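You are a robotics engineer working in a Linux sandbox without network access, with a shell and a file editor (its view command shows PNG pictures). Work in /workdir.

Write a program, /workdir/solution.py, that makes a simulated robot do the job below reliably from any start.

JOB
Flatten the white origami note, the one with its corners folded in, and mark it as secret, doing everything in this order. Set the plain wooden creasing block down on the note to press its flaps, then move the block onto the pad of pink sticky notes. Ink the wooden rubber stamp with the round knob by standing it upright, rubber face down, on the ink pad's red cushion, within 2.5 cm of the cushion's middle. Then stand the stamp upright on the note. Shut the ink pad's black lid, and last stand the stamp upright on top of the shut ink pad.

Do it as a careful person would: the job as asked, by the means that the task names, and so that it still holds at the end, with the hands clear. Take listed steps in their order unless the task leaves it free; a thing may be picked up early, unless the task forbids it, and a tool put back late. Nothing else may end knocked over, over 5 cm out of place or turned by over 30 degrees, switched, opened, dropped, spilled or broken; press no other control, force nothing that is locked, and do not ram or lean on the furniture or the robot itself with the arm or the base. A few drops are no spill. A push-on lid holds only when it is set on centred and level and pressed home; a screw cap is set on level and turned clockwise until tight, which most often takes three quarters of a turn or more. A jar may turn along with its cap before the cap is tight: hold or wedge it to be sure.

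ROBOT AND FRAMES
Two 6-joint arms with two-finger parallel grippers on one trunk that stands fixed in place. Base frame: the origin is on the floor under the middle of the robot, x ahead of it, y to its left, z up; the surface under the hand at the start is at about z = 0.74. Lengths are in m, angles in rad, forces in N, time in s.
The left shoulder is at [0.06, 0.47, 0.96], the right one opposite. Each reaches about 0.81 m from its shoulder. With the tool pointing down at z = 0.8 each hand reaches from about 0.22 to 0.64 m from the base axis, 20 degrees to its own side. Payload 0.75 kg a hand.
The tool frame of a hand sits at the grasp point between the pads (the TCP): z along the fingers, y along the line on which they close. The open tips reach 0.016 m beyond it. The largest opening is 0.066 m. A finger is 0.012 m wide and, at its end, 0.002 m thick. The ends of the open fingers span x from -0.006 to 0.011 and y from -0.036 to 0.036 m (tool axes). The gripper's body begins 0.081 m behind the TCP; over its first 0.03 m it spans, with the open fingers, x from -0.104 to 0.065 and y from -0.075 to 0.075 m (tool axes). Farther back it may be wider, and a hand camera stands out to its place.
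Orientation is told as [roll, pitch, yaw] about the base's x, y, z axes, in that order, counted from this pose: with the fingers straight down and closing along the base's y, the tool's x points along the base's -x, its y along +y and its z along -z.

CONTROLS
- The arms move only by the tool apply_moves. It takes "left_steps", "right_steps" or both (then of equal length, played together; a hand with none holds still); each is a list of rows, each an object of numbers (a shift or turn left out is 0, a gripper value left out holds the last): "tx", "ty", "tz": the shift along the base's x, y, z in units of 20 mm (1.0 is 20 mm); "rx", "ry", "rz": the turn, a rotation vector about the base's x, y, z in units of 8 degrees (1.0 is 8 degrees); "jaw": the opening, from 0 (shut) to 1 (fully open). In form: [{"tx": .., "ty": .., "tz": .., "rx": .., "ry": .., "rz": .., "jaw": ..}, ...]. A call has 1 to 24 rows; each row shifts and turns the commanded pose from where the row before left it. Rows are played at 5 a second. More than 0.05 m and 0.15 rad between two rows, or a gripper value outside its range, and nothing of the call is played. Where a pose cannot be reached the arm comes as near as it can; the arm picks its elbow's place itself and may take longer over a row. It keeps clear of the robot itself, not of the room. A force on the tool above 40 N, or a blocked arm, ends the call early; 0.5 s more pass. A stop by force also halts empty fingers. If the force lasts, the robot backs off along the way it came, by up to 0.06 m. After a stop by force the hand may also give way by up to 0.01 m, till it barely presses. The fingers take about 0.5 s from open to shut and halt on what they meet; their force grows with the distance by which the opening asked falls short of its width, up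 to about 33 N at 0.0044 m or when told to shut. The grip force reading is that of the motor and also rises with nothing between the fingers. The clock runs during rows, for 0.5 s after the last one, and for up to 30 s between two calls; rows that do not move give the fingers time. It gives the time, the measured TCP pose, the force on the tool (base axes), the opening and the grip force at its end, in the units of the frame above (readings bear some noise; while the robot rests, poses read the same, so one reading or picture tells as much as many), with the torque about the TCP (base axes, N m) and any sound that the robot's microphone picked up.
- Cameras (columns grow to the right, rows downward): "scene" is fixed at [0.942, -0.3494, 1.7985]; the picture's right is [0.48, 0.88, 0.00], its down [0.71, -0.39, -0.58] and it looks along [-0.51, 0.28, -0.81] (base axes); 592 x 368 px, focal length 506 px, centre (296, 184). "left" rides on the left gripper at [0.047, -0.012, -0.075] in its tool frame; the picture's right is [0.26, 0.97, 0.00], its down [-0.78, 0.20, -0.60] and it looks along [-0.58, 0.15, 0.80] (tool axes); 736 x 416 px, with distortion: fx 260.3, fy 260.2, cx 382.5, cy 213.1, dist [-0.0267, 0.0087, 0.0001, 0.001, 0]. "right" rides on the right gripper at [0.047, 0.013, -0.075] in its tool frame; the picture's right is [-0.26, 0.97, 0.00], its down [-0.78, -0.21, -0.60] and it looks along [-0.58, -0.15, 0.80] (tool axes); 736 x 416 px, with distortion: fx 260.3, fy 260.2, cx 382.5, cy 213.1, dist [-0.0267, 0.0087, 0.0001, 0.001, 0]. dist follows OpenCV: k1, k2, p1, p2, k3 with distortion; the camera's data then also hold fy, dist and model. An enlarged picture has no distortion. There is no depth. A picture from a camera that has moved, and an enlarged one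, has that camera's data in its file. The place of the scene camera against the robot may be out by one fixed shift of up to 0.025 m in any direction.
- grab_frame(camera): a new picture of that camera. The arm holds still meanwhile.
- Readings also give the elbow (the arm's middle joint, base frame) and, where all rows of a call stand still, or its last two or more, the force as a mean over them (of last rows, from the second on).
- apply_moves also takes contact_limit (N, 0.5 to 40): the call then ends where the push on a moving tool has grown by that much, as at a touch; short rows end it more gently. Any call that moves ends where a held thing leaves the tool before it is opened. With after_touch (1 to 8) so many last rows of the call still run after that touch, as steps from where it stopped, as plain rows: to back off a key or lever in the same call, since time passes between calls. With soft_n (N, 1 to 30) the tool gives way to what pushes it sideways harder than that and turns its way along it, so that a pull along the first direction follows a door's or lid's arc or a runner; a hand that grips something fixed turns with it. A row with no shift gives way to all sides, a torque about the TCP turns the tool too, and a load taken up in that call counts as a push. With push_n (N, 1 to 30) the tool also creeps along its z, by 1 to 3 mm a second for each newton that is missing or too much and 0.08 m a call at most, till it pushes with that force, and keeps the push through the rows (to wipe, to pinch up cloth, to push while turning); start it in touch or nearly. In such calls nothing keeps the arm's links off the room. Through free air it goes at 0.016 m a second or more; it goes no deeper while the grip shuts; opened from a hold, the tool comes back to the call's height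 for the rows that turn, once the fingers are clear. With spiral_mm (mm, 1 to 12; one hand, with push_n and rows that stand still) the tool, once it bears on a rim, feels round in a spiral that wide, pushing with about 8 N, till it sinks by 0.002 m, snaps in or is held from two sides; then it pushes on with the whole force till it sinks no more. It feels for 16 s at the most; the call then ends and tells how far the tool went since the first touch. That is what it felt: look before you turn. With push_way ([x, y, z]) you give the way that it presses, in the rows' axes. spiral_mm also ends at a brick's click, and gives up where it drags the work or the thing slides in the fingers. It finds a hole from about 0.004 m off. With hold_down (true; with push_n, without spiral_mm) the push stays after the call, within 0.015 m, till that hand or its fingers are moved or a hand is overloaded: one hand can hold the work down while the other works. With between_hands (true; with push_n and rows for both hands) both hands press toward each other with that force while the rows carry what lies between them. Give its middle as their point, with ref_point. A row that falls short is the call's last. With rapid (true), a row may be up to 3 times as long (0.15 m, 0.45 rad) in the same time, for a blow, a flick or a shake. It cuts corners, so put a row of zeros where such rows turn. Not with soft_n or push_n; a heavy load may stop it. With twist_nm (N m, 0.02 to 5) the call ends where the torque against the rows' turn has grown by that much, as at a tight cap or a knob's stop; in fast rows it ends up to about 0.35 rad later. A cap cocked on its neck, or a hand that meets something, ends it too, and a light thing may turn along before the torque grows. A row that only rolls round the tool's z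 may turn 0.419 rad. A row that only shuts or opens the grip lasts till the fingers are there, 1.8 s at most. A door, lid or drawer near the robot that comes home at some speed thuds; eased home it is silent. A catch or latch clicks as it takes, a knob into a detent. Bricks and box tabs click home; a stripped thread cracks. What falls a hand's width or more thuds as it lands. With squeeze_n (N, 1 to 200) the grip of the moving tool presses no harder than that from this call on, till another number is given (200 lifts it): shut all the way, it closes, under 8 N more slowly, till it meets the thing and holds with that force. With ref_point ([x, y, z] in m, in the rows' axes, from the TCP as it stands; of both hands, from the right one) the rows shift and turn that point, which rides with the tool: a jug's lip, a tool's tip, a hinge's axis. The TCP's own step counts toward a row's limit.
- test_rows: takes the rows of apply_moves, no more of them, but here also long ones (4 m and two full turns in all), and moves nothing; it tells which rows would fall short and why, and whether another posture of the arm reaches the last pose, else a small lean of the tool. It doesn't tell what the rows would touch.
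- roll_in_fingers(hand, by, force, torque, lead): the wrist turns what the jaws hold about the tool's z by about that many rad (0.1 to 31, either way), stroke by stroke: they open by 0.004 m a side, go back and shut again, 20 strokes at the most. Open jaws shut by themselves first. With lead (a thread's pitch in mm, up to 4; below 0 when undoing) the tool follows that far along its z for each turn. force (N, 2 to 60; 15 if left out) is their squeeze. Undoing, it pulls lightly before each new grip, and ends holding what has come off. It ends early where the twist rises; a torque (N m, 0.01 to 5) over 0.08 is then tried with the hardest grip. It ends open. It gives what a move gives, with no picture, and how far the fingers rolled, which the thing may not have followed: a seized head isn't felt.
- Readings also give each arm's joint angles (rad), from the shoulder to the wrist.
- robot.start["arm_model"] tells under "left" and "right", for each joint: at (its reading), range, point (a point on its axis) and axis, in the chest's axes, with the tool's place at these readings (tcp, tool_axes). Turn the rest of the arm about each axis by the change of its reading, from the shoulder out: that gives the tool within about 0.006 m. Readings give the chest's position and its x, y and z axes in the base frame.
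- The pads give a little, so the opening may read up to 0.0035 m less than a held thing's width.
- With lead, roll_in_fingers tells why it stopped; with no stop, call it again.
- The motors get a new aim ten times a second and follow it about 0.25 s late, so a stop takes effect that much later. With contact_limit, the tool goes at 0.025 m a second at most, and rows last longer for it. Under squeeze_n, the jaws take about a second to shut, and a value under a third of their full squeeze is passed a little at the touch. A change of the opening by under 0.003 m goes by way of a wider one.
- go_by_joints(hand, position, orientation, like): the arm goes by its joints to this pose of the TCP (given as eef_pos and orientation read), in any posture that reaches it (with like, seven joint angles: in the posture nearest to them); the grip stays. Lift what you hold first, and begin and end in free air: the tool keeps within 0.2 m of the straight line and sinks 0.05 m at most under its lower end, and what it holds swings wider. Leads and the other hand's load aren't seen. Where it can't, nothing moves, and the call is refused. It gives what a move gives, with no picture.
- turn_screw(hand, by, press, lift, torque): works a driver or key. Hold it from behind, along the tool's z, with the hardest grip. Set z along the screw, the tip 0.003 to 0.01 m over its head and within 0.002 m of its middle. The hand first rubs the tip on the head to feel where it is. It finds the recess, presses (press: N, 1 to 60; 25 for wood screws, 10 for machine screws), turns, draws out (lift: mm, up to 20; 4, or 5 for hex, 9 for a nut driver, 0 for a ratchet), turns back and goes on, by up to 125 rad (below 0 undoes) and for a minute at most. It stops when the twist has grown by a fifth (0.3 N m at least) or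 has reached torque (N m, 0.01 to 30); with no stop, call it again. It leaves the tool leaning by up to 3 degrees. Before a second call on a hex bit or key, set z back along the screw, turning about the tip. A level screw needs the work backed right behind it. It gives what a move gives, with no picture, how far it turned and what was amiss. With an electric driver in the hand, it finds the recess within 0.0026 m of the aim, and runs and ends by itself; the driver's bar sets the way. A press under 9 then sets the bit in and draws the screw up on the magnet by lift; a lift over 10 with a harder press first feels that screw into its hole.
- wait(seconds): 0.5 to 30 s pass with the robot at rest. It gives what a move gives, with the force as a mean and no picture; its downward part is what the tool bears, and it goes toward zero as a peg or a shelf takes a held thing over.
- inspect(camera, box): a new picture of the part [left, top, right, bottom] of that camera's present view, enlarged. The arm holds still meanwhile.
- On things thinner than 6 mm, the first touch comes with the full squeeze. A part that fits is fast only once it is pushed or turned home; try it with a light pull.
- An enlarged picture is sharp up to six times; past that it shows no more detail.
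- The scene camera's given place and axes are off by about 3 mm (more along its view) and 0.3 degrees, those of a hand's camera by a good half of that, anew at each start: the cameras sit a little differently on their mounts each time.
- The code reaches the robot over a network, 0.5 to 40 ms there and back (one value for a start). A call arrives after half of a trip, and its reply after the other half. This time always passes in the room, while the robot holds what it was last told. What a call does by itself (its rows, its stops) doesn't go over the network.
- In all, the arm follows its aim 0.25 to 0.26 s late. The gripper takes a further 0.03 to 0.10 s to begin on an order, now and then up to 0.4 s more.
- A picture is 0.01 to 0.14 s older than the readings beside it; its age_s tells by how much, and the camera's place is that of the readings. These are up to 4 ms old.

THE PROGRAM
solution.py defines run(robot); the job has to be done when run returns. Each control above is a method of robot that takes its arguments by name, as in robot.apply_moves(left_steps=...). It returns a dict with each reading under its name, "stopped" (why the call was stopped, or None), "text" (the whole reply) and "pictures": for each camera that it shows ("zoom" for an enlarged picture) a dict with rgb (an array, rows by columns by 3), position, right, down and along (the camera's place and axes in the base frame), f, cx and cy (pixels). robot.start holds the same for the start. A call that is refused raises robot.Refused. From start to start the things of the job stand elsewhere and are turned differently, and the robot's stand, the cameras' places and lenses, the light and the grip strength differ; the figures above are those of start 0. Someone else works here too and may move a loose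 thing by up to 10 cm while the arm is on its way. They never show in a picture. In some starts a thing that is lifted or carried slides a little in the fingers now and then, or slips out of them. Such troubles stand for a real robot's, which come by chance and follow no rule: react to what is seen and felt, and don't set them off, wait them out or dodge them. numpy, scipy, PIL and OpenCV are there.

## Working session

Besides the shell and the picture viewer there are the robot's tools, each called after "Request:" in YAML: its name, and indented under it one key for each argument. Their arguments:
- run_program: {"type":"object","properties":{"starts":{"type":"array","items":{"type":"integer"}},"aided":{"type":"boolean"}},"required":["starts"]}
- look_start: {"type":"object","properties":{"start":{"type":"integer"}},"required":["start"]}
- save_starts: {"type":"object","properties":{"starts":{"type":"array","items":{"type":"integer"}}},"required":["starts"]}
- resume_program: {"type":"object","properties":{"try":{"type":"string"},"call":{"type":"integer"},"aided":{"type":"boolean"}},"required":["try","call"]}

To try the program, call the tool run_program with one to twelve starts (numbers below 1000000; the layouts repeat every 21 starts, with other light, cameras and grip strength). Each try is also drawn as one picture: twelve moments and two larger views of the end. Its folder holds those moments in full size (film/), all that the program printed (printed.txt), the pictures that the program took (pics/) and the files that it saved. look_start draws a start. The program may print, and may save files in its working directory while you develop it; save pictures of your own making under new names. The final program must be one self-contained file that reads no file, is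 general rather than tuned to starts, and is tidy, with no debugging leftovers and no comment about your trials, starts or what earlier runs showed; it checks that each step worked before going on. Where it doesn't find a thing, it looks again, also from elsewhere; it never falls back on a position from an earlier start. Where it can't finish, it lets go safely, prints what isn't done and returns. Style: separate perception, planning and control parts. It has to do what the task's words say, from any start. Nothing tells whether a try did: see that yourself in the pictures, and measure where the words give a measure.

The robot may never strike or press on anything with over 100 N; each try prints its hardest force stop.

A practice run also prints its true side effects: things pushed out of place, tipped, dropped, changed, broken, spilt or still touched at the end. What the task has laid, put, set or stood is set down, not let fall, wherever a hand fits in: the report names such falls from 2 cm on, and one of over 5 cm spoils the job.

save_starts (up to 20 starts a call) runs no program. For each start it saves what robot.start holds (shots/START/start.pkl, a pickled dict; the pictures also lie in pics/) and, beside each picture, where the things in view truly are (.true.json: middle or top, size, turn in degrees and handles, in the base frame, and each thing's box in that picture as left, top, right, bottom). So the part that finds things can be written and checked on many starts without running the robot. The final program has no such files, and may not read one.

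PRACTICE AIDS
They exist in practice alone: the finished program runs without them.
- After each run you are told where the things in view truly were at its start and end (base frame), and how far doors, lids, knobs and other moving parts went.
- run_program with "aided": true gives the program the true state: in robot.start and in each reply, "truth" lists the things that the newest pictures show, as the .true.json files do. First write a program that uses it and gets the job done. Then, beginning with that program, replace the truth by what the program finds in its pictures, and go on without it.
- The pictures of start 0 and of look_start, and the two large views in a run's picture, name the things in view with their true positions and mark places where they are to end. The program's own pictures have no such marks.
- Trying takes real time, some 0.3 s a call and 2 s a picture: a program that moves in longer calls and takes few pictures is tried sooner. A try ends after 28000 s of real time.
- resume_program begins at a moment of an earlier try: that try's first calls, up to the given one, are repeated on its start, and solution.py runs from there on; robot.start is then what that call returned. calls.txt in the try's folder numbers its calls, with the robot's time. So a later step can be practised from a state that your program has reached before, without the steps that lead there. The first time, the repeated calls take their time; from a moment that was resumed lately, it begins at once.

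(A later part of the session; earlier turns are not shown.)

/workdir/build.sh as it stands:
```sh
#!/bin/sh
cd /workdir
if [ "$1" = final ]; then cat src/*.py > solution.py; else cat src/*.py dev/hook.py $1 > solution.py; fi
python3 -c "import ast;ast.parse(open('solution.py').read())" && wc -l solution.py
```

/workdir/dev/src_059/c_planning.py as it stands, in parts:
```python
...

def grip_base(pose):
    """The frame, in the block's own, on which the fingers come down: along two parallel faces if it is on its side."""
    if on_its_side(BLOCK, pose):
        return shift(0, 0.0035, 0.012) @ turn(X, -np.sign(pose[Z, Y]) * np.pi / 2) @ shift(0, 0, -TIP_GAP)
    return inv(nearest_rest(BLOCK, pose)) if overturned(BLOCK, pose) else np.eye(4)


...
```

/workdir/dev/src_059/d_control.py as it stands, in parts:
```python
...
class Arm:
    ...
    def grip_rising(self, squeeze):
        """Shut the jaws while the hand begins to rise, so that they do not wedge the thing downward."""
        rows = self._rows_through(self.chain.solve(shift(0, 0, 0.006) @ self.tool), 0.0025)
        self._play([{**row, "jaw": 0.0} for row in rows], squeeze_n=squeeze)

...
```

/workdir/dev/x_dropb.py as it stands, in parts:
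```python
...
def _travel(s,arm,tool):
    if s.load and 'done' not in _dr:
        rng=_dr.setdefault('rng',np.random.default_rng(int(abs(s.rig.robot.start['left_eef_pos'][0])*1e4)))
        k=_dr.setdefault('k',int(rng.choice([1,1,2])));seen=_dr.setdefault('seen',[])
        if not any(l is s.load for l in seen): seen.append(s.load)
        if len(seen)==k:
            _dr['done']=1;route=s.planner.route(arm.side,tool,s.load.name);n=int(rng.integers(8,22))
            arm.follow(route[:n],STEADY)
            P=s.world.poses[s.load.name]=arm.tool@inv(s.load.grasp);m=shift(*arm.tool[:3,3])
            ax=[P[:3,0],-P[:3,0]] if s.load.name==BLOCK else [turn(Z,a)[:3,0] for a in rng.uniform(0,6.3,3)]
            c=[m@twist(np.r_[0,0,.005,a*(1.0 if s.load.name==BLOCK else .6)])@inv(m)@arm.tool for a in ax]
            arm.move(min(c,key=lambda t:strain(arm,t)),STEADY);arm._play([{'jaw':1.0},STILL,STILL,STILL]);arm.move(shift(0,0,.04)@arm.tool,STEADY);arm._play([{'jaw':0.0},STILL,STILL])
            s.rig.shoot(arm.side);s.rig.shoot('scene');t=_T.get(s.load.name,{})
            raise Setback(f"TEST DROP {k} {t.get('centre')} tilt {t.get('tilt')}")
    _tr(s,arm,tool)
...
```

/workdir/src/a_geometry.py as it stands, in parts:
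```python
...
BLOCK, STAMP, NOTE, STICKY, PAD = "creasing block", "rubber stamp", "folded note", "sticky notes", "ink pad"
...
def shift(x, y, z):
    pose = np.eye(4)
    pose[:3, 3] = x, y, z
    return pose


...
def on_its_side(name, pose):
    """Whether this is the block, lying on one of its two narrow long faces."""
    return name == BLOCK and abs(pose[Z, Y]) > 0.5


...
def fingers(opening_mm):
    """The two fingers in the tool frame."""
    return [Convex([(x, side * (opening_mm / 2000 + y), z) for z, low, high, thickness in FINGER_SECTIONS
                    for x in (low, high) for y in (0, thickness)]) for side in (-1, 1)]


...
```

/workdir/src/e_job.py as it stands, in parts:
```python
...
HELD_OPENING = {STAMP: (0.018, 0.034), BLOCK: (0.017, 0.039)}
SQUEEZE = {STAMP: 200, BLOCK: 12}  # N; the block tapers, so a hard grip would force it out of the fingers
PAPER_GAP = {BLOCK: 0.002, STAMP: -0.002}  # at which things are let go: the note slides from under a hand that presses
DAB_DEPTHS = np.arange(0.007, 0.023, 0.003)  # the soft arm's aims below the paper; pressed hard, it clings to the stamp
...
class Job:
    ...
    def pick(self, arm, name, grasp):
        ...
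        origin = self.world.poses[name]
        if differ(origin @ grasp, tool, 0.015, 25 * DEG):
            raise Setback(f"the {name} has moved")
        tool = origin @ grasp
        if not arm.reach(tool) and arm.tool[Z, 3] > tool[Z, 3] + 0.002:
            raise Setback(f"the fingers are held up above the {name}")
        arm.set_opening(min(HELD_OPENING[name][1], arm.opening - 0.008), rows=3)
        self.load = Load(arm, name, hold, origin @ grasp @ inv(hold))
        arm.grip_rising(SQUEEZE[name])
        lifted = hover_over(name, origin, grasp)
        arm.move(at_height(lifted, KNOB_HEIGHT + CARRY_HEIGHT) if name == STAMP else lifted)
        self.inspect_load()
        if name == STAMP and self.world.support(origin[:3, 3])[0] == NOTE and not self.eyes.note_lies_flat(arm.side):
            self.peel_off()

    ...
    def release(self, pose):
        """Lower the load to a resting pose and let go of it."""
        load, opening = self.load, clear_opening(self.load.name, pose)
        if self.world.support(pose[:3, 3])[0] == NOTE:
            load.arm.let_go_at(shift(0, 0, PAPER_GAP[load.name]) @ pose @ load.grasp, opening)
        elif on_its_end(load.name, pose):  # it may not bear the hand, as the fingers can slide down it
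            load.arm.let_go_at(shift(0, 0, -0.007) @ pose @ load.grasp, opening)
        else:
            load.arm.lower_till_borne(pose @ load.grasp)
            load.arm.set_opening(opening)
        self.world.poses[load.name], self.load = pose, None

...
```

```bash
cd /workdir; grep -E "PLAN|PRINT|SIDE|find_in_hand|GRIP|LETGO|EVENT|MOVED" runs/061_start6/trace.txt | cut -c1-190 | sed -n '8,70p'
```

```text
  89.3 c63 p32 GRIP 31.3
  91.0 c65 p33    find_in_hand (33, 'left') block 1.03 (s0.97 f0.89 v0.63) err [-3.4, 4.3, 1.3] yaw 0 lean 2/4  d [-0.9, -2.5, 0.5] [-2.1, 0.2, -1.2] 
  99.4 c68 p33 MOVED creasing block [-107.0, 26.0, -48.0] apply_moves
 105.9 c72 p35 PRINT Trying again, as TEST DROP 2 [0.261, 0.114, 0.752] tilt 113.
 147.3 c108 p59 SIDE  yaw 0 lean 113/113 ['90 88 92 82 35 31', '98 65 108 96 28 33', '105 75 109 96 33 34', '81 62 89 79 19 22', '91 74 102 83 24 22', '93 68 109 85 38 29', '93 94 101 90 31 
 147.3 c109 p60 PLAN creasing block -> sticky notes left cost 3.6 tilt 90 side 90 x0 STOPOVER [278.0, 160.0]
 192.8 c119 p63 GRIP 23.5
 194.5 c121 p64    find_in_hand (64, 'left') block 1.04 (s0.99 f0.84 v0.62) err [-20.6, 2.5, 25.6] yaw -1 lean 113/113  d [1.6, -1.2, 0.7] [0.1, -1.8, -0.3] 
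 200.7 c124 p65    find_in_hand (65, 'left') block 1.02 (s0.96 f0.89 v0.60) err [-21.0, 6.9, 44.5] yaw 50 lean 88/86  d [4.6, -0.0, 6.9] [-3.0, -16.6, -0.7] 
 200.7 c124 p65 PRINT Trying again, as this grip does not reach the sticky notes.
 252.2 c162 p82 SIDE  yaw 0 lean 113/113 ['88 88 92 82 29 37', '97 65 108 96 26 29', '104 73 108 96 32 33', '77 78 95 76 25 28', '86 71 98 77 26 24', '93 68 109 84 34 26', '93 92 102 91 39 4
 252.2 c163 p83 PLAN creasing block -> sticky notes left cost 3.4 tilt 90 side -90 x0 STOPOVER [313.1, 191.6]
 299.9 c173 p86 GRIP 23.5
 301.8 c175 p87    find_in_hand (87, 'left') block 0.99 (s0.94 f0.83 v0.58) err [-16.4, 9.3, 24.5] yaw -0 lean 113/113  d [4.8, -1.0, 0.4] [-0.1, -0.4, 0.4] 
 308.1 c178 p88    find_in_hand (88, 'left') block 1.04 (s0.98 f0.92 v0.59) err [-7.2, 17.6, 43.0] yaw -86 lean 91/92  d [1.0, -0.7, 1.5] [-0.3, -3.1, -0.4] 
 309.6 c179 p88 LETGO true underside [(-6.7, 91)]
 349.3 c210 p104 SIDE  yaw -97 lean 90/90 ['23 21 34 25 62 102', '45 35 41 53 76 103', '9 15 11 10 82 107', '19 29 19 21 66 109', '17 41 18 20 74 104', '37 56 59 47 89 106', '18 20 14 16 90 
 349.3 c210 p104 PLAN creasing block -> sticky notes left cost 1.0 tilt 30 side 0 x0 
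 370.8 c220 p107 GRIP 30.8
 372.5 c222 p108    find_in_hand (108, 'left') block 0.53 (s0.50 f0.49 v0.64) err [-3.8, 10.3, 63.3] yaw 99 lean 112/136  d [0.4, 1.7, -1.2] [1.4, -21.8, 5.3] UNSURE
 378.9 c225 p109    find_in_hand (109, 'left') block 0.89 (s0.83 f0.92 v0.66) err [-3.9, 13.7, 20.6] yaw -0 lean 37/48  d [11.0, 0.6, 23.1] [-2.2, -36.9, -2.5] 
 378.9 c226 p110 PRINT Trying again, as this grip does not reach the sticky notes.
 385.5 c228 p110 LETGO true underside [(-4.3, 98)]
 389.3 c230 p110 MOVED creasing block [5.0, 4.0, -8.0] apply_moves
 396.4 c234 p111 PLAN creasing block -> sticky notes left cost 1.6 tilt 40 side 0 x0 
 414.8 c243 p114 GRIP 33.2
 417.3 c244 p114 MOVED creasing block [-14.0, -13.0, -36.0] apply_moves
 417.3 c244 p114 EVENT [] stopped in row 6 (left hand): the held thing left the tool; the commanded pose is now the measured one
 417.3 c244 p114 PRINT Trying again, as a move was stopped in row 6 (left hand): the held thing left the tool.
 457.7 c278 p135 SIDE  yaw 0 lean 180/180 ['93 75 82 103 34 35', '97 59 82 109 73 78', '70 69 71 110 26 27', '91 88 92 109 23 29', '91 87 60 110 32 35', '89 57 86 109 59 51', '90 90 86 105 2
 457.7 c279 p136 PLAN creasing block -> sticky notes left cost 3.1 tilt 150 side -0 x0 STOPOVER [341.5, 111.5]
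 506.3 c288 p139 GRIP 33.5
 508.0 c290 p140    find_in_hand (140, 'left') block 1.06 (s1.00 f0.96 v0.64) err [-7.5, 3.6, 22.3] yaw -1 lean 179/180  d [-0.0, -0.8, 1.6] [-0.1, -1.0, -1.1] 
 514.1 c293 p141    find_in_hand (141, 'left') block 1.05 (s1.00 f0.83 v0.64) err [-12.2, -1.6, 44.7] yaw -122 lean 91/92  d [-0.5, -0.2, 0.1] [0.2, 0.1, 0.0] 
 514.1 c293 p141 LETGO true underside [(-9.2, 92)]
 555.2 c324 p157 SIDE  yaw 68 lean 90/90 ['59 53 56 65 102 89', '54 42 50 52 109 87', '5 8 11 7 106 94', '43 12 36 16 109 84', '49 32 56 37 109 75', '46 49 36 52 109 66', '26 35 19 28 107 66
 555.2 c324 p157 PLAN creasing block -> sticky notes left cost 1.4 tilt 40 side 0 x0 
 572.9 c331 p160 PRINT Trying again, as the creasing block has moved.
 580.0 c337 p163 PLAN creasing block -> sticky notes left cost 2.6 tilt 40 side 0 x16 
 597.7 c346 p166 GRIP 31.6
 599.4 c348 p167    find_in_hand (167, 'left') block 1.03 (s0.96 f0.81 v0.88) err [-16.5, -2.9, 43.7] yaw 36 lean 93/90  d [-0.1, 1.5, 1.4] [0.9, 2.8, -2.5] 
 605.8 c351 p168    find_in_hand (168, 'left') block 1.00 (s0.95 f0.53 v0.83) err [-5.6, 9.0, 2.5] yaw 0 lean 2/3  d [-1.4, -0.4, -0.0] [1.4, -2.0, 0.9] 
```

```bash
cd /workdir; python3 - <<'E'
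import sys
sys.path.insert(0,'dev'); from ed import Ed
with Ed('c') as e:
    e.r('''def grip_base(pose):''','''def squeeze_for(name, pose):
    """The force of the grip. Across its width the block tapers, so a hard grip would force it out of the fingers."""
    return 12 if name == BLOCK and not on_its_side(name, pose) else 200


def grip_base(pose):''')
with Ed('e') as e:
    e.r('''SQUEEZE = {STAMP: 200, BLOCK: 12}  # N; the block tapers, so a hard grip would force it out of the fingers
''','')
    e.r('arm.grip_rising(SQUEEZE[name])','arm.grip_rising(squeeze_for(name, origin))')
    e.r('shift(0, 0, -0.007) @ pose','shift(0, 0, -0.005) @ pose')
s=open('dev/x_dropb.py').read().replace("a*(1.0 if","a*(1.3 if")
open('dev/x_dropb.py','w').write(s)
E
grep -n SQUEEZE src/*.py; ./build.sh dev/x_dropb.py
```

```text
2097 solution.py
```

Request:
run_program:
  starts: [181,1,3,6,10,16,12,19]
  aided: true

```text
start 181: the program ran to its end; ended at 201 s after 157 calls; force stops 0; side effects: creasing block was dropped, not set down; picture: runs/062_start181/film.png
truly, at the start (base frame, m): creasing block middle [0.423, -0.361, 0.752], turned -112.0 degrees; folded note middle [0.248, -0.135, 0.744], its own corners [[0.261, -0.103, 0.761], [0.244, -0.169, 0.76], [0.221, -0.272, 0.752], [0.291, -0.002, 0.751]], 58% lying open; sticky notes middle [0.266, 0.136, 0.745], turned 31.0 degrees; rubber stamp middle [0.484, -0.224, 0.777], turned -135.0 degrees; ink pad middle [0.515, 0.011, 0.746], turned -46.0 degrees; ink pad lid middle [0.551, 0.046, 0.784], turned to 100.1 degrees (shut 0.0, open 178.0); colored pencil middle [0.325, -0.423, 0.826], turned -135.0 degrees; pencil pot middle [0.312, -0.41, 0.788], turned -135.0 degrees; letter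 sheet middle [0.598, 0.286, 0.74], its own corners [[0.566, 0.46, 0.74], [0.421, 0.3, 0.74], [0.629, 0.113, 0.74], [0.774, 0.273, 0.74]], 100% lying open; crayon case lid middle [0.834, -0.268, 0.781], turned to -0.0 degrees (shut 0.0, open 115.0)
truly, at the end (base frame, m): creasing block middle [0.188, 0.123, 0.058], turned 146.0 degrees; folded note middle [0.245, -0.133, 0.744], its own corners [[0.258, -0.101, 0.761], [0.24, -0.167, 0.76], [0.217, -0.27, 0.751], [0.29, -0.001, 0.751]], 58% lying open; sticky notes middle [0.266, 0.136, 0.745], turned 31.0 degrees; rubber stamp middle [0.484, -0.224, 0.777], turned -135.0 degrees; ink pad middle [0.515, 0.011, 0.746], turned -46.0 degrees; ink pad lid middle [0.551, 0.046, 0.784], turned to 100.1 degrees (shut 0.0, open 178.0); pencil middle [0.331, -0.417, 0.827], turned -134.0 degrees; colored pencil middle [0.32, -0.428, 0.827], turned -136.0 degrees; colored pencil middle [0.325, -0.423, 0.826], turned -135.0 degrees; pencil pot middle [0.312, -0.41, 0.788], turned -135.0 degrees; tape spool middle [0.263, -0.491, 0.784], turned -65.0 degrees; tape roll middle [0.261, -0.487, 0.783], turned -65.0 degrees; eraser middle [0.283, -0.443, 0.749], turned -79.0 degrees; tape dispenser middle [0.262, -0.49, 0.768], turned -65.0 degrees; pen cap middle [0.215, -0.486, 0.745], turned 157.0 degrees; letter sheet middle [0.598, 0.286, 0.74], its own corners [[0.566, 0.46, 0.74], [0.421, 0.3, 0.74], [0.629, 0.113, 0.74], [0.774, 0.273, 0.74]], 100% lying open
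truly, parts that move: ink pad lid turns from 0 (shut) to 178 (open) degrees: 100.1 at the start, 100.1 to 100.1 on the way, 100.1 at the end; crayon case lid turns from 0 (shut) to 115 (open) degrees: -0 at the start, -0 to -0 on the way, -0 at the end; hole punch lever turns from 0 (shut) to 27 (open) degrees: -0 at the start, -0 to -0 on the way, -0 at the end
Trying again, as the creasing block has moved.
Trying again, as TEST DROP 2 [0.188, 0.123, 0.058] tilt 0.
Stopped, as no camera shows the creasing block. Not done: move the block on to the sticky notes.

start 1: the program ran to its end; ended at 202 s after 142 calls; force stops 0; side effects: none; picture: runs/062_start1/film.png
truly, at the start (base frame, m): creasing block middle [0.308, -0.312, 0.752], turned 49.0 degrees; folded note middle [0.283, -0.1, 0.744], its own corners [[0.296, -0.067, 0.761], [0.279, -0.134, 0.76], [0.257, -0.237, 0.752], [0.327, 0.033, 0.751]], 58% lying open; sticky notes middle [0.248, 0.105, 0.745], turned 120.0 degrees; rubber stamp middle [0.511, -0.199, 0.777], turned -135.0 degrees; ink pad middle [0.535, -0.032, 0.746], turned -60.0 degrees; ink pad lid middle [0.578, -0.007, 0.784], turned to 100.1 degrees (shut 0.0, open 178.0); pencil middle [0.367, -0.381, 0.827], turned -134.0 degrees; colored pencil middle [0.361, -0.387, 0.826], turned -135.0 degrees; colored pencil middle [0.355, -0.393, 0.827], turned -136.0 degrees; pencil pot middle [0.348, -0.374, 0.788], turned -135.0 degrees; eraser middle [0.319, -0.407, 0.749], turned -79.0 degrees; tape spool middle [0.298, -0.455, 0.784], turned -65.0 degrees; tape roll middle [0.296, -0.451, 0.783], turned -65.0 degrees; tape dispenser middle [0.297, -0.455, 0.768], turned -65.0 degrees; pen cap middle [0.251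, -0.45, 0.745], turned 157.0 degrees; black pen middle [0.228, -0.504, 0.745], turned 157.0 degrees
truly, at the end (base frame, m): creasing block middle [0.25, 0.105, 0.762], turned 44.0 degrees; folded note middle [0.282, -0.098, 0.743], its own corners [[0.294, -0.066, 0.761], [0.278, -0.133, 0.76], [0.257, -0.236, 0.75], [0.324, 0.035, 0.751]], 59% lying open; sticky notes middle [0.248, 0.105, 0.745], turned 120.0 degrees; rubber stamp middle [0.511, -0.199, 0.777], turned -135.0 degrees; ink pad middle [0.535, -0.032, 0.746], turned -60.0 degrees; ink pad lid middle [0.578, -0.007, 0.784], turned to 100.1 degrees (shut 0.0, open 178.0); colored pencil middle [0.355, -0.393, 0.827], turned -136.0 degrees; colored pencil middle [0.361, -0.387, 0.826], turned -135.0 degrees; pencil middle [0.367, -0.381, 0.827], turned -134.0 degrees; pencil pot middle [0.348, -0.374, 0.788], turned -135.0 degrees; tape spool middle [0.298, -0.455, 0.784], turned -65.0 degrees; tape roll middle [0.296, -0.451, 0.783], turned -65.0 degrees; tape dispenser middle [0.297, -0.455, 0.768], turned -65.0 degrees; eraser middle [0.319, -0.407, 0.749], turned -79.0 degrees; pen cap middle [0.251, -0.45, 0.745], turned 157.0 degrees; black pen middle [0.228, -0.504, 0.745], turned 157.0 degrees
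truly, parts that move: ink pad lid turns from 0 (shut) to 178 (open) degrees: 100.1 at the start, 100.1 to 100.1 on the way, 100.1 at the end; crayon case lid turns from 0 (shut) to 115 (open) degrees: -0 at the start, -0 to -0 on the way, -0 at the end
Trying again, as TEST DROP 1 [0.33, -0.218, 0.752] tilt 0.

start 3: the program ran to its end; ended at 199 s after 150 calls; force stops 0; side effects: none; picture: runs/062_start3/film.png
truly, at the start (base frame, m): creasing block middle [0.426, -0.295, 0.752], turned -76.0 degrees; folded note middle [0.319, -0.135, 0.744], its own corners [[0.331, -0.103, 0.761], [0.314, -0.169, 0.76], [0.292, -0.272, 0.752], [0.362, -0.002, 0.751]], 58% lying open; sticky notes middle [0.518, 0.192, 0.745], turned 142.0 degrees; rubber stamp middle [0.626, -0.111, 0.777], turned -135.0 degrees; ink pad middle [0.486, 0.053, 0.746], turned 12.0 degrees; ink pad lid middle [0.475, 0.102, 0.784], turned to 100.1 degrees (shut 0.0, open 178.0); pencil middle [0.402, -0.417, 0.827], turned -134.0 degrees; colored pencil middle [0.396, -0.422, 0.826], turned -135.0 degrees; colored pencil middle [0.39, -0.428, 0.827], turned -136.0 degrees; pencil pot middle [0.383, -0.409, 0.788], turned -135.0 degrees; eraser middle [0.354, -0.443, 0.749], turned -79.0 degrees; tape spool middle [0.333, -0.491, 0.784], turned -65.0 degrees; tape roll middle [0.332, -0.487, 0.783], turned -65.0 degrees; tape dispenser middle [0.333, -0.49, 0.768], turned -65.0 degrees; pen cap middle [0.286, -0.486, 0.745], turned 157.0 degrees
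truly, at the end (base frame, m): creasing block middle [0.52, 0.191, 0.762], turned -114.0 degrees; folded note middle [0.319, -0.135, 0.744], its own corners [[0.332, -0.103, 0.761], [0.315, -0.169, 0.76], [0.293, -0.272, 0.751], [0.363, -0.002, 0.751]], 59% lying open; sticky notes middle [0.518, 0.192, 0.745], turned 142.0 degrees; rubber stamp middle [0.626, -0.111, 0.777], turned -135.0 degrees; ink pad middle [0.486, 0.053, 0.746], turned 12.0 degrees; ink pad lid middle [0.475, 0.102, 0.784], turned to 100.1 degrees (shut 0.0, open 178.0); colored pencil middle [0.39, -0.438, 0.826], turned -140.0 degrees; colored pencil middle [0.396, -0.433, 0.825], turned -138.0 degrees; pencil middle [0.402, -0.427, 0.826], turned -135.0 degrees; tape spool middle [0.333, -0.491, 0.784], turned -65.0 degrees; tape roll middle [0.332, -0.487, 0.783], turned -65.0 degrees; pencil pot middle [0.385, -0.419, 0.788], turned -139.0 degrees; tape dispenser middle [0.333, -0.49, 0.768], turned -65.0 degrees; eraser middle [0.354, -0.443, 0.749], turned -79.0 degrees; pen cap middle [0.286, -0.486, 0.745], turned 157.0 degrees; black pen middle [0.263, -0.54, 0.745], turned 157.0 degrees
truly, parts that move: ink pad lid turns from 0 (shut) to 178 (open) degrees: 100.1 at the start, 100.1 to 100.1 on the way, 100.1 at the end; crayon case lid turns from 0 (shut) to 115 (open) degrees: -0 at the start, -0 to -0 on the way, -0 at the end
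Trying again, as TEST DROP 1 [0.44, -0.264, 0.752] tilt 0.

start 6: the program ran to its end; ended at 313 s after 217 calls; force stops 0; side effects: none; picture: runs/062_start6/film.png
truly, at the start (base frame, m): creasing block middle [0.289, -0.309, 0.752], turned 62.0 degrees; folded note middle [0.283, -0.1, 0.744], its own corners [[0.296, -0.068, 0.761], [0.279, -0.134, 0.76], [0.257, -0.237, 0.752], [0.327, 0.033, 0.751]], 58% lying open; sticky notes middle [0.434, 0.215, 0.745], turned 34.0 degrees; rubber stamp middle [0.499, -0.085, 0.777], turned -135.0 degrees; ink pad middle [0.591, 0.054, 0.746], turned -62.0 degrees; ink pad lid middle [0.636, 0.077, 0.784], turned to 100.1 degrees (shut 0.0, open 178.0); pencil middle [0.366, -0.381, 0.827], turned -134.0 degrees; colored pencil middle [0.361, -0.387, 0.826], turned -135.0 degrees; colored pencil middle [0.355, -0.393, 0.827], turned -136.0 degrees; pencil pot middle [0.348, -0.374, 0.788], turned -135.0 degrees; eraser middle [0.319, -0.407, 0.749], turned -79.0 degrees; tape spool middle [0.298, -0.455, 0.784], turned -65.0 degrees; tape roll middle [0.296, -0.451, 0.783], turned -65.0 degrees; tape dispenser middle [0.297, -0.455, 0.768], turned -65.0 degrees; pen cap middle [0.251, -0.45, 0.745], turned 157.0 degrees; letter sheet middle [0.633, 0.322, 0.74], its own corners [[0.601, 0.495, 0.74], [0.457, 0.335, 0.74], [0.664, 0.148, 0.74], [0.809, 0.308, 0.74]], 100% lying open
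truly, at the end (base frame, m): creasing block middle [0.434, 0.216, 0.762], turned 79.0 degrees; folded note middle [0.282, -0.103, 0.744], its own corners [[0.295, -0.071, 0.761], [0.278, -0.137, 0.76], [0.256, -0.241, 0.752], [0.325, 0.03, 0.751]], 59% lying open; sticky notes middle [0.434, 0.215, 0.745], turned 34.0 degrees; rubber stamp middle [0.499, -0.085, 0.777], turned -135.0 degrees; ink pad middle [0.591, 0.054, 0.746], turned -62.0 degrees; ink pad lid middle [0.636, 0.077, 0.784], turned to 100.1 degrees (shut 0.0, open 178.0); colored pencil middle [0.355, -0.393, 0.827], turned -136.0 degrees; colored pencil middle [0.361, -0.387, 0.826], turned -135.0 degrees; pencil middle [0.366, -0.381, 0.827], turned -134.0 degrees; pencil pot middle [0.348, -0.374, 0.788], turned -135.0 degrees; tape spool middle [0.298, -0.455, 0.784], turned -65.0 degrees; tape roll middle [0.296, -0.451, 0.783], turned -65.0 degrees; tape dispenser middle [0.297, -0.455, 0.768], turned -65.0 degrees; eraser middle [0.319, -0.407, 0.749], turned -79.0 degrees; black pen middle [0.228, -0.505, 0.745], turned 157.0 degrees; used-up tape core middle [0.237, -0.619, 0.749], turned -135.0 degrees
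truly, parts that move: ink pad lid turns from 0 (shut) to 178 (open) degrees: 100.1 at the start, 100.1 to 100.1 on the way, 100.1 at the end; crayon case lid turns from 0 (shut) to 115 (open) degrees: -0 at the start, -0 to -0 on the way, -0 at the end; hole punch lever turns from 0 (shut) to 27 (open) degrees: -0 at the start, -0 to -0 on the way, -0 at the end
Trying again, as TEST DROP 2 [0.368, -0.006, 0.752] tilt 1.
Trying again, as a move was stopped in row 14 (left hand): the held thing left the tool.
Trying again, as a move was stopped in row 3 (left hand): the held thing left the tool.

start 10: the program ran to its end; ended at 218 s after 151 calls; force stops 0; side effects: none; picture: runs/062_start10/film.png
truly, at the start (base frame, m): creasing block middle [0.371, -0.31, 0.752], turned 120.0 degrees; folded note middle [0.248, -0.135, 0.744], its own corners [[0.261, -0.103, 0.761], [0.244, -0.169, 0.76], [0.221, -0.272, 0.752], [0.291, -0.002, 0.751]], 58% lying open; sticky notes middle [0.381, 0.08, 0.745], turned 55.0 degrees; rubber stamp middle [0.537, -0.18, 0.777], turned -135.0 degrees; ink pad middle [0.492, -0.051, 0.746], turned -7.0 degrees; ink pad lid middle [0.499, -0.001, 0.784], turned to 100.1 degrees (shut 0.0, open 178.0); pencil middle [0.331, -0.417, 0.827], turned -134.0 degrees; colored pencil middle [0.325, -0.423, 0.826], turned -135.0 degrees; colored pencil middle [0.32, -0.428, 0.827], turned -136.0 degrees; pencil pot middle [0.312, -0.41, 0.788], turned -135.0 degrees; eraser middle [0.283, -0.443, 0.749], turned -79.0 degrees; tape roll middle [0.261, -0.487, 0.783], turned -65.0 degrees; tape dispenser middle [0.262, -0.49, 0.768], turned -65.0 degrees; black pen middle [0.192, -0.54, 0.745], turned 157.0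 degrees; used-up tape core middle [0.202, -0.654, 0.749], turned -135.0 degrees
truly, at the end (base frame, m): creasing block middle [0.379, 0.082, 0.762], turned -110.0 degrees; folded note middle [0.246, -0.134, 0.744], its own corners [[0.259, -0.102, 0.761], [0.242, -0.168, 0.76], [0.22, -0.271, 0.751], [0.29, -0.001, 0.751]], 58% lying open; sticky notes middle [0.381, 0.08, 0.745], turned 55.0 degrees; rubber stamp middle [0.537, -0.18, 0.777], turned -135.0 degrees; ink pad middle [0.492, -0.051, 0.746], turned -7.0 degrees; ink pad lid middle [0.499, -0.001, 0.784], turned to 100.1 degrees (shut 0.0, open 178.0); pencil middle [0.331, -0.417, 0.827], turned -134.0 degrees; colored pencil middle [0.32, -0.428, 0.827], turned -136.0 degrees; colored pencil middle [0.325, -0.423, 0.826], turned -135.0 degrees; pencil pot middle [0.312, -0.41, 0.788], turned -135.0 degrees; tape spool middle [0.263, -0.491, 0.784], turned -65.0 degrees; tape roll middle [0.261, -0.487, 0.783], turned -65.0 degrees; eraser middle [0.283, -0.443, 0.749], turned -79.0 degrees; tape dispenser middle [0.262, -0.49, 0.768], turned -65.0 degrees; black pen middle [0.192, -0.54, 0.745], turned 157.0 degrees; used-up tape core middle [0.202, -0.654, 0.749], turned -135.0 degrees
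truly, parts that move: ink pad lid turns from 0 (shut) to 178 (open) degrees: 100.1 at the start, 100.1 to 100.1 on the way, 100.1 at the end; crayon case lid turns from 0 (shut) to 115 (open) degrees: -0 at the start, -0 to -0 on the way, -0 at the end
Trying again, as the creasing block has moved.
Trying again, as TEST DROP 1 [0.448, -0.35, 0.752] tilt 0.

start 16: the program ran to its end; ended at 185 s after 136 calls; force stops 0; side effects: none; picture: runs/062_start16/film.png
truly, at the start (base frame, m): creasing block middle [0.484, -0.252, 0.752], turned 49.0 degrees; folded note middle [0.283, -0.17, 0.744], its own corners [[0.296, -0.138, 0.761], [0.279, -0.204, 0.76], [0.257, -0.308, 0.752], [0.327, -0.037, 0.751]], 58% lying open; sticky notes middle [0.474, 0.062, 0.745], turned -112.0 degrees; rubber stamp middle [0.547, -0.142, 0.777], turned -135.0 degrees; ink pad middle [0.576, -0.002, 0.746], turned -155.0 degrees; ink pad lid middle [0.598, -0.047, 0.784], turned to 100.1 degrees (shut 0.0, open 178.0); pencil middle [0.367, -0.452, 0.827], turned -134.0 degrees; colored pencil middle [0.361, -0.458, 0.826], turned -135.0 degrees; colored pencil middle [0.355, -0.463, 0.827], turned -136.0 degrees; pencil pot middle [0.348, -0.445, 0.788], turned -135.0 degrees; eraser middle [0.319, -0.478, 0.749], turned -79.0 degrees; tape spool middle [0.298, -0.526, 0.784], turned -65.0 degrees; tape roll middle [0.296, -0.522, 0.783], turned -65.0 degrees; tape dispenser middle [0.297, -0.525, 0.768], turned -65.0 degrees; pen cap middle [0.251, -0.521, 0.745], turned 157.0 degrees; letter sheet middle [0.633, 0.251, 0.74], its own corners [[0.601, 0.425, 0.74], [0.457, 0.264, 0.74], [0.664, 0.077, 0.74], [0.809, 0.238, 0.74]], 100% lying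 open
truly, at the end (base frame, m): creasing block middle [0.476, 0.065, 0.762], turned -127.0 degrees; folded note middle [0.282, -0.17, 0.744], its own corners [[0.295, -0.138, 0.761], [0.278, -0.204, 0.76], [0.256, -0.308, 0.751], [0.326, -0.037, 0.751]], 58% lying open; sticky notes middle [0.475, 0.062, 0.745], turned -112.0 degrees; rubber stamp middle [0.547, -0.142, 0.777], turned -135.0 degrees; ink pad middle [0.576, -0.002, 0.746], turned -155.0 degrees; ink pad lid middle [0.598, -0.047, 0.784], turned to 100.1 degrees (shut 0.0, open 178.0); pencil middle [0.367, -0.452, 0.827], turned -134.0 degrees; colored pencil middle [0.355, -0.463, 0.827], turned -136.0 degrees; colored pencil middle [0.361, -0.458, 0.826], turned -135.0 degrees; pencil pot middle [0.348, -0.445, 0.788], turned -135.0 degrees; tape spool middle [0.298, -0.526, 0.784], turned -65.0 degrees; tape roll middle [0.296, -0.522, 0.783], turned -65.0 degrees; eraser middle [0.319, -0.478, 0.749], turned -79.0 degrees; tape dispenser middle [0.297, -0.525, 0.768], turned -65.0 degrees; black pen middle [0.228, -0.575, 0.745], turned 157.0 degrees; used-up tape core middle [0.237, -0.689, 0.749], turned -135.0 degrees
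truly, parts that move: ink pad lid turns from 0 (shut) to 178 (open) degrees: 100.1 at the start, 100.1 to 100.1 on the way, 100.1 at the end; crayon case lid turns from 0 (shut) to 115 (open) degrees: -0 at the start, -0 to -0 on the way, -0 at the end; hole punch lever turns from 0 (shut) to 27 (open) degrees: -0 at the start, -0 to -0 on the way, -0 at the end
Trying again, as TEST DROP 1 [0.486, -0.257, 0.752] tilt 0.

start 12: the program ran to its end; ended at 191 s after 135 calls; force stops 0; side effects: none; picture: runs/062_start12/film.png
truly, at the start (base frame, m): creasing block middle [0.419, -0.304, 0.752], turned -172.0 degrees; folded note middle [0.283, -0.17, 0.744], its own corners [[0.296, -0.138, 0.761], [0.279, -0.204, 0.76], [0.257, -0.308, 0.752], [0.327, -0.037, 0.751]], 58% lying open; sticky notes middle [0.45, 0.125, 0.745], turned -89.0 degrees; rubber stamp middle [0.506, -0.262, 0.777], turned -135.0 degrees; ink pad middle [0.499, -0.009, 0.746], turned 21.0 degrees; ink pad lid middle [0.48, 0.038, 0.784], turned to 100.1 degrees (shut 0.0, open 178.0); pencil middle [0.367, -0.452, 0.827], turned -134.0 degrees; colored pencil middle [0.361, -0.458, 0.826], turned -135.0 degrees; colored pencil middle [0.355, -0.463, 0.827], turned -136.0 degrees; pencil pot middle [0.348, -0.445, 0.788], turned -135.0 degrees; eraser middle [0.319, -0.478, 0.749], turned -79.0 degrees; tape spool middle [0.298, -0.526, 0.784], turned -65.0 degrees; tape roll middle [0.296, -0.522, 0.783], turned -65.0 degrees; tape dispenser middle [0.297, -0.525, 0.768], turned -65.0 degrees; pen cap middle [0.251, -0.521, 0.745], turned 157.0 degrees; letter sheet middle [0.633, 0.251, 0.74], its own corners [[0.601, 0.425, 0.74], [0.457, 0.264,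 0.74], [0.664, 0.077, 0.74], [0.809, 0.238, 0.74]], 100% lying open
truly, at the end (base frame, m): creasing block middle [0.452, 0.122, 0.762], turned -119.0 degrees; folded note middle [0.283, -0.17, 0.744], its own corners [[0.296, -0.138, 0.761], [0.278, -0.204, 0.76], [0.255, -0.307, 0.751], [0.328, -0.037, 0.751]], 58% lying open; sticky notes middle [0.45, 0.124, 0.745], turned -89.0 degrees; rubber stamp middle [0.506, -0.262, 0.777], turned -135.0 degrees; ink pad middle [0.499, -0.009, 0.746], turned 21.0 degrees; ink pad lid middle [0.48, 0.038, 0.784], turned to 100.1 degrees (shut 0.0, open 178.0); pencil middle [0.367, -0.452, 0.827], turned -134.0 degrees; colored pencil middle [0.355, -0.463, 0.827], turned -136.0 degrees; colored pencil middle [0.361, -0.458, 0.826], turned -135.0 degrees; pencil pot middle [0.348, -0.445, 0.788], turned -135.0 degrees; tape spool middle [0.298, -0.526, 0.784], turned -65.0 degrees; tape roll middle [0.296, -0.522, 0.783], turned -65.0 degrees; eraser middle [0.319, -0.478, 0.749], turned -79.0 degrees; tape dispenser middle [0.297, -0.525, 0.768], turned -65.0 degrees; pen cap middle [0.251, -0.521, 0.745], turned 157.0 degrees; black pen middle [0.228, -0.575, 0.745], turned 157.0 degrees
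truly, parts that move: ink pad lid turns from 0 (shut) to 178 (open) degrees: 100.1 at the start, 100.1 to 100.1 on the way, 100.1 at the end; crayon case lid turns from 0 (shut) to 115 (open) degrees: -0 at the start, -0 to -0 on the way, -0 at the end
Trying again, as TEST DROP 1 [0.4, -0.292, 0.752] tilt 0.

start 19: the program ran to its end; ended at 207 s after 144 calls; force stops 0; side effects: none; picture: runs/062_start19/film.png
truly, at the start (base frame, m): creasing block middle [0.416, -0.274, 0.752], turned 171.0 degrees; folded note middle [0.283, -0.1, 0.744], its own corners [[0.296, -0.068, 0.761], [0.279, -0.134, 0.76], [0.257, -0.237, 0.752], [0.327, 0.033, 0.751]], 58% lying open; sticky notes middle [0.356, 0.127, 0.745], turned 69.0 degrees; rubber stamp middle [0.494, -0.18, 0.777], turned -135.0 degrees; ink pad middle [0.485, 0.02, 0.746], turned 119.0 degrees; ink pad lid middle [0.441, -0.004, 0.784], turned to 100.1 degrees (shut 0.0, open 178.0); pencil middle [0.366, -0.381, 0.827], turned -134.0 degrees; colored pencil middle [0.361, -0.387, 0.826], turned -135.0 degrees; colored pencil middle [0.355, -0.393, 0.827], turned -136.0 degrees; pencil pot middle [0.348, -0.374, 0.788], turned -135.0 degrees; eraser middle [0.319, -0.407, 0.749], turned -79.0 degrees; tape spool middle [0.298, -0.455, 0.784], turned -65.0 degrees; tape roll middle [0.296, -0.451, 0.783], turned -65.0 degrees; tape dispenser middle [0.297, -0.455, 0.768], turned -65.0 degrees; black pen middle [0.228, -0.505, 0.745], turned 157.0 degrees
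truly, at the end (base frame, m): creasing block middle [0.356, 0.125, 0.762], turned -111.0 degrees; folded note middle [0.284, -0.1, 0.744], its own corners [[0.297, -0.068, 0.761], [0.28, -0.134, 0.76], [0.258, -0.237, 0.751], [0.328, 0.033, 0.751]], 59% lying open; sticky notes middle [0.356, 0.127, 0.745], turned 69.0 degrees; rubber stamp middle [0.494, -0.18, 0.777], turned -135.0 degrees; ink pad middle [0.485, 0.02, 0.746], turned 119.0 degrees; ink pad lid middle [0.441, -0.004, 0.784], turned to 100.1 degrees (shut 0.0, open 178.0); colored pencil middle [0.355, -0.393, 0.827], turned -136.0 degrees; colored pencil middle [0.361, -0.387, 0.826], turned -135.0 degrees; pencil middle [0.366, -0.381, 0.827], turned -134.0 degrees; pencil pot middle [0.348, -0.374, 0.788], turned -135.0 degrees; tape spool middle [0.298, -0.455, 0.784], turned -65.0 degrees; tape roll middle [0.296, -0.451, 0.783], turned -65.0 degrees; tape dispenser middle [0.297, -0.455, 0.768], turned -65.0 degrees; eraser middle [0.319, -0.407, 0.749], turned -79.0 degrees; black pen middle [0.228, -0.505, 0.745], turned 157.0 degrees; used-up tape core middle [0.237, -0.619, 0.749], turned -135.0 degrees
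truly, parts that move: ink pad lid turns from 0 (shut) to 178 (open) degrees: 100.1 at the start, 100.1 to 100.1 on the way, 100.1 at the end; crayon case lid turns from 0 (shut) to 115 (open) degrees: -0 at the start, -0 to -0 on the way, -0 at the end
Trying again, as the creasing block has moved.
Trying again, as TEST DROP 1 [0.39, -0.268, 0.752] tilt 0.
```

```bash
cd /workdir; grep -B3 -A2 "MOVED pencil pot" runs/062_start3/trace.txt | cut -c1-170; grep -E "PLAN|PRINT" runs/062_start3/trace.txt | cut -c1-150; echo; grep -E "SIDE.*lean [0-9]+/(11[0-9]|1[78][0-9]|9[0-9]|8[0-9]) " runs/*/trace.txt | cut -c1-90 | awk -F: '!s[$1]++'; echo; grep -E "PLAN|PRINT|SIDE|find_in_hand|GRIP|LETGO|MOVED" runs/062_start6/trace.txt | cut -c1-170 | sed -n '8,40p'
```

```text
  61.8 c42 p25    find_in_hand (25, 'right') block 1.05 (s0.99 f0.85 v0.65) err [0.4, 4.3, -2.6] yaw 1 lean 3/4  d [-0.9, 0.8, 3.2] [0.1, -2.3, 0.1] 
  63.3 c43 p25     mv r by [-20.3, 32.0, 0.3] miss [0.1, 0.5, -0.3] 0.2 z 65.5 F [-10.7, -8.0, 1.0] op 31.0
  68.6 c44 p25 MOVED pencil [0.0, -10.0, -1.0] apply_moves
  68.6 c44 p25 MOVED pencil pot [2.0, -10.0, 0.0] apply_moves
  70.5 c45 p25     mv r by [0.0, -0.0, 5.0] miss [0.6, -0.2, -1.5] 0.4 z 69.0 F [5.3, 6.5, 3.5] op 31.0
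  72.5 c46 p25 MOVED creasing block [24.0, -6.0, -53.0] apply_moves
  42.8 c31 p21 PLAN creasing block -> folded note right cost 0.1 tilt 10 side 0 x0 
  78.7 c50 p27 PRINT Trying again, as TEST DROP 1 [0.44, -0.264, 0.752] tilt 0.
 114.5 c81 p46 PLAN creasing block -> folded note right cost 0.0 tilt 0 side 0 x0 
 143.2 c106 p57 PLAN creasing block -> sticky notes left cost 2.2 tilt 40 side 0 x0 

runs/034_start121/trace.txt: 132.1 c36 p26 SIDE  yaw -0 lean 180/180 ['52 42 54 52 0 0', '
runs/035_start121/trace.txt: 130.7 c36 p26 SIDE  yaw -0 lean 180/180 ['45 32 45 44 0 0', '
runs/036_start72/trace.txt: 147.8 c41 p31 SIDE  yaw 1 lean 90/90 ['74 99 69 69 28 27', '85
runs/038_start121/trace.txt: 149.9 c53 p35 SIDE  yaw -0 lean 180/180 ['83 82 74 98 22 18',
runs/061_start6/trace.txt: 147.3 c108 p59 SIDE  yaw 0 lean 113/113 ['90 88 92 82 35 31', '

  94.8 c62 p32 GRIP 30.8
  96.5 c64 p33    find_in_hand (33, 'left') block 1.04 (s0.98 f0.90 v0.63) err [-3.5, 4.1, 1.3] yaw 0 lean 3/5  d [0.6, -3.0, 2.5] [-2.3, 0.6, -1.5] 
 108.9 c68 p33 MOVED creasing block [12.0, -40.0, -72.0] apply_moves
 108.9 c68 p33 MOVED folded note [-3.0, -3.5] apply_moves
 115.2 c72 p35 PRINT Trying again, as TEST DROP 2 [0.368, -0.006, 0.752] tilt 1.
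 152.3 c102 p54 SIDE  yaw -0 lean 0/1 ['103 71 91 85 40 38', '107 103 74 99 21 24', '104 88 70 88 33 27', '108 74 95 88 37 30', '106 101 71 100 21 21', '106 87 90 89 29 2
 152.3 c102 p54 PLAN creasing block -> sticky notes left cost 0.2 tilt 10 side 0 x0 
 173.1 c112 p57 GRIP 33.2
 174.8 c114 p58    find_in_hand (58, 'left') block 1.03 (s0.97 f0.74 v0.75) err [-5.6, 3.5, -1.0] yaw 0 lean 2/1  d [-2.6, -1.1, -1.2] [0.9, -0.3, -1.1] 
 178.5 c115 p58 MOVED creasing block [44.0, 149.0, -38.0] apply_moves
 178.5 c115 p58 PRINT Trying again, as a move was stopped in row 14 (left hand): the held thing left the tool.
 213.7 c147 p77 SIDE  yaw 5 lean 0/9 ['92 66 85 86 33 37', '90 80 84 85 28 26', '83 67 102 81 20 18', '87 69 83 78 34 30', '95 87 64 84 30 29', '74 71 78 66 34 42', '97 9
 213.7 c147 p77 PLAN creasing block -> sticky notes left cost 1.0 tilt 0 side 0 x0 
 234.2 c156 p80 GRIP 29.7
 235.7 c158 p81    find_in_hand (81, 'left') block 0.66 (s0.62 f0.64 v0.60) err [-4.2, 12.4, 24.1] yaw 3 lean 26/10  d [0.2, -2.4, 19.4] [-0.6, -26.1, -5.2] UNSURE
 236.8 c159 p81 PRINT Trying again, as a move was stopped in row 3 (left hand): the held thing left the tool.
 272.2 c188 p97 SIDE  yaw 6 lean 0/10 ['90 49 85 85 35 35', '86 68 86 79 29 23', '83 71 103 79 19 19', '84 70 82 78 32 34', '95 85 66 84 28 25', '78 68 81 69 27 34', '98 
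 272.2 c188 p97 PLAN creasing block -> sticky notes left cost 1.5 tilt 20 side 0 x0 
 292.3 c198 p100 GRIP 33.5
 294.1 c200 p101    find_in_hand (101, 'left') block 1.05 (s1.00 f0.80 v0.69) err [-6.0, 8.4, 4.6] yaw 1 lean 10/9  d [-0.8, -1.0, -3.3] [-1.2, 9.9, 0.4] 
 295.9 c202 p102    find_in_hand (102, 'left') block 1.04 (s0.98 f0.77 v0.69) err [-7.4, 6.0, -1.7] yaw 1 lean 1/1  d [0.6, 0.2, 0.9] [-0.5, -1.0, -0.0] 
```

```bash
cd /workdir; cat > dev/x_right.py <<'E'
_steps=Job.steps
def _st2(s):
    st=_steps(s)
    return [st[0],('doubt',lambda:setattr(s,'block_in_doubt',True)),st[2],('examine',s.examine_block)]
Job.steps=_st2
E
./build.sh dev/x_right.py; head -3 runs/036_start72/calls.txt; grep -n -i "resum" runs/036_start72/calls.txt | head; head -2 runs/036_start72/trace.txt | cut -c1-100; ls -d runs/*start72; grep -h "TEST DROP" runs/*start72/trace.txt
```

```text
2082 solution.py
1 0.0 s grab_frame
2 2.2 s apply_moves
3 4.8 s apply_moves
  66.4 c2 p1     mv r by [-78.4, -174.4, 132.1] miss [2.2, 0.1, 7.8] 1.2 z 267.8 F [11.2, 2.8, 1.4] 
  66.4 c4 p3    search_at (3, 'sceneZ')  note 0.91 (s0.83 f0.83 v0.99) err [9.3, -12.9, -0.0] yaw 0 
runs/027_start72
runs/036_start72
 137.3 c104 p51 PRINT Trying again, as TEST DROP 3 [0.417, -0.186, 0.752] tilt 0.
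```

Request:
resume_program:
  try: "061_start6"
  call: 72
  aided: true

```text
start 6: the program ran to its end; ended at 358 s after 162 calls; force stops 0; side effects: none; picture: runs/063_start6/film.png
truly, at the start (base frame, m): creasing block middle [0.289, -0.309, 0.752], turned 62.0 degrees; folded note middle [0.283, -0.1, 0.744], its own corners [[0.296, -0.068, 0.761], [0.279, -0.134, 0.76], [0.257, -0.237, 0.752], [0.327, 0.033, 0.751]], 58% lying open; sticky notes middle [0.434, 0.215, 0.745], turned 34.0 degrees; rubber stamp middle [0.499, -0.085, 0.777], turned -135.0 degrees; ink pad middle [0.591, 0.054, 0.746], turned -62.0 degrees; ink pad lid middle [0.636, 0.077, 0.784], turned to 100.1 degrees (shut 0.0, open 178.0); pencil middle [0.366, -0.381, 0.827], turned -134.0 degrees; colored pencil middle [0.361, -0.387, 0.826], turned -135.0 degrees; colored pencil middle [0.355, -0.393, 0.827], turned -136.0 degrees; pencil pot middle [0.348, -0.374, 0.788], turned -135.0 degrees; eraser middle [0.319, -0.407, 0.749], turned -79.0 degrees; tape spool middle [0.298, -0.455, 0.784], turned -65.0 degrees; tape roll middle [0.296, -0.451, 0.783], turned -65.0 degrees; tape dispenser middle [0.297, -0.455, 0.768], turned -65.0 degrees; pen cap middle [0.251, -0.45, 0.745], turned 157.0 degrees; letter sheet middle [0.633, 0.322, 0.74], its own corners [[0.601, 0.495, 0.74], [0.457, 0.335, 0.74], [0.664, 0.148, 0.74], [0.809, 0.308, 0.74]], 100% lying open
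truly, at the end (base frame, m): creasing block middle [0.425, 0.211, 0.762], turned -163.0 degrees; folded note middle [0.283, -0.1, 0.744], its own corners [[0.296, -0.067, 0.761], [0.279, -0.134, 0.76], [0.258, -0.237, 0.751], [0.326, 0.034, 0.751]], 59% lying open; sticky notes middle [0.434, 0.215, 0.745], turned 34.0 degrees; rubber stamp middle [0.499, -0.085, 0.777], turned -135.0 degrees; ink pad middle [0.591, 0.054, 0.746], turned -62.0 degrees; ink pad lid middle [0.636, 0.077, 0.784], turned to 100.1 degrees (shut 0.0, open 178.0); colored pencil middle [0.355, -0.393, 0.827], turned -136.0 degrees; colored pencil middle [0.361, -0.387, 0.826], turned -135.0 degrees; pencil middle [0.366, -0.381, 0.827], turned -134.0 degrees; pencil pot middle [0.348, -0.374, 0.788], turned -135.0 degrees; tape spool middle [0.298, -0.455, 0.784], turned -65.0 degrees; tape roll middle [0.296, -0.451, 0.783], turned -65.0 degrees; tape dispenser middle [0.297, -0.455, 0.768], turned -65.0 degrees; eraser middle [0.319, -0.407, 0.749], turned -79.0 degrees; black pen middle [0.228, -0.505, 0.745], turned 157.0 degrees; used-up tape core middle [0.237, -0.619, 0.749], turned -135.0 degrees
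truly, parts that move: ink pad lid turns from 0 (shut) to 178 (open) degrees: 100.1 at the start, 100.1 to 100.1 on the way, 100.1 at the end; crayon case lid turns from 0 (shut) to 115 (open) degrees: -0 at the start, -0 to -0 on the way, -0 at the end; hole punch lever turns from 0 (shut) to 27 (open) degrees: -0 at the start, -0 to -0 on the way, -0 at the end
```

Request:
resume_program:
  try: "059_start181"
  call: 49
  aided: true

```text
start 181: the program ran to its end; ended at 314 s after 159 calls; force stops 0; side effects: none; picture: runs/064_start181/film.png
truly, at the start (base frame, m): creasing block middle [0.423, -0.361, 0.752], turned -112.0 degrees; folded note middle [0.248, -0.135, 0.744], its own corners [[0.261, -0.103, 0.761], [0.244, -0.169, 0.76], [0.221, -0.272, 0.752], [0.291, -0.002, 0.751]], 58% lying open; sticky notes middle [0.266, 0.136, 0.745], turned 31.0 degrees; rubber stamp middle [0.484, -0.224, 0.777], turned -135.0 degrees; ink pad middle [0.515, 0.011, 0.746], turned -46.0 degrees; ink pad lid middle [0.551, 0.046, 0.784], turned to 100.1 degrees (shut 0.0, open 178.0); colored pencil middle [0.325, -0.423, 0.826], turned -135.0 degrees; pencil pot middle [0.312, -0.41, 0.788], turned -135.0 degrees; letter sheet middle [0.598, 0.286, 0.74], its own corners [[0.566, 0.46, 0.74], [0.421, 0.3, 0.74], [0.629, 0.113, 0.74], [0.774, 0.273, 0.74]], 100% lying open; crayon case lid middle [0.834, -0.268, 0.781], turned to -0.0 degrees (shut 0.0, open 115.0)
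truly, at the end (base frame, m): creasing block middle [0.266, 0.136, 0.762], turned 106.0 degrees; folded note middle [0.248, -0.135, 0.744], its own corners [[0.261, -0.103, 0.761], [0.244, -0.169, 0.76], [0.221, -0.272, 0.752], [0.291, -0.002, 0.751]], 58% lying open; sticky notes middle [0.266, 0.136, 0.745], turned 31.0 degrees; rubber stamp middle [0.484, -0.224, 0.777], turned -135.0 degrees; ink pad middle [0.515, 0.011, 0.746], turned -46.0 degrees; ink pad lid middle [0.551, 0.046, 0.784], turned to 100.1 degrees (shut 0.0, open 178.0); pencil middle [0.331, -0.417, 0.827], turned -134.0 degrees; colored pencil middle [0.32, -0.428, 0.827], turned -136.0 degrees; colored pencil middle [0.325, -0.423, 0.826], turned -135.0 degrees; pencil pot middle [0.312, -0.41, 0.788], turned -135.0 degrees; tape spool middle [0.263, -0.491, 0.784], turned -65.0 degrees; tape roll middle [0.261, -0.487, 0.783], turned -65.0 degrees; eraser middle [0.283, -0.443, 0.749], turned -79.0 degrees; tape dispenser middle [0.262, -0.49, 0.768], turned -65.0 degrees; letter sheet middle [0.598, 0.286, 0.74], its own corners [[0.566, 0.46, 0.74], [0.421, 0.3, 0.74], [0.629, 0.113, 0.74], [0.774, 0.273, 0.74]], 100% lying open
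truly, parts that move: ink pad lid turns from 0 (shut) to 178 (open) degrees: 100.1 at the start, 100.1 to 100.1 on the way, 100.1 at the end; crayon case lid turns from 0 (shut) to 115 (open) degrees: -0 at the start, -0 to -0 on the way, -0 at the end; hole punch lever turns from 0 (shut) to 27 (open) degrees: -0 at the start, -0 to -0 on the way, -0 at the end
```

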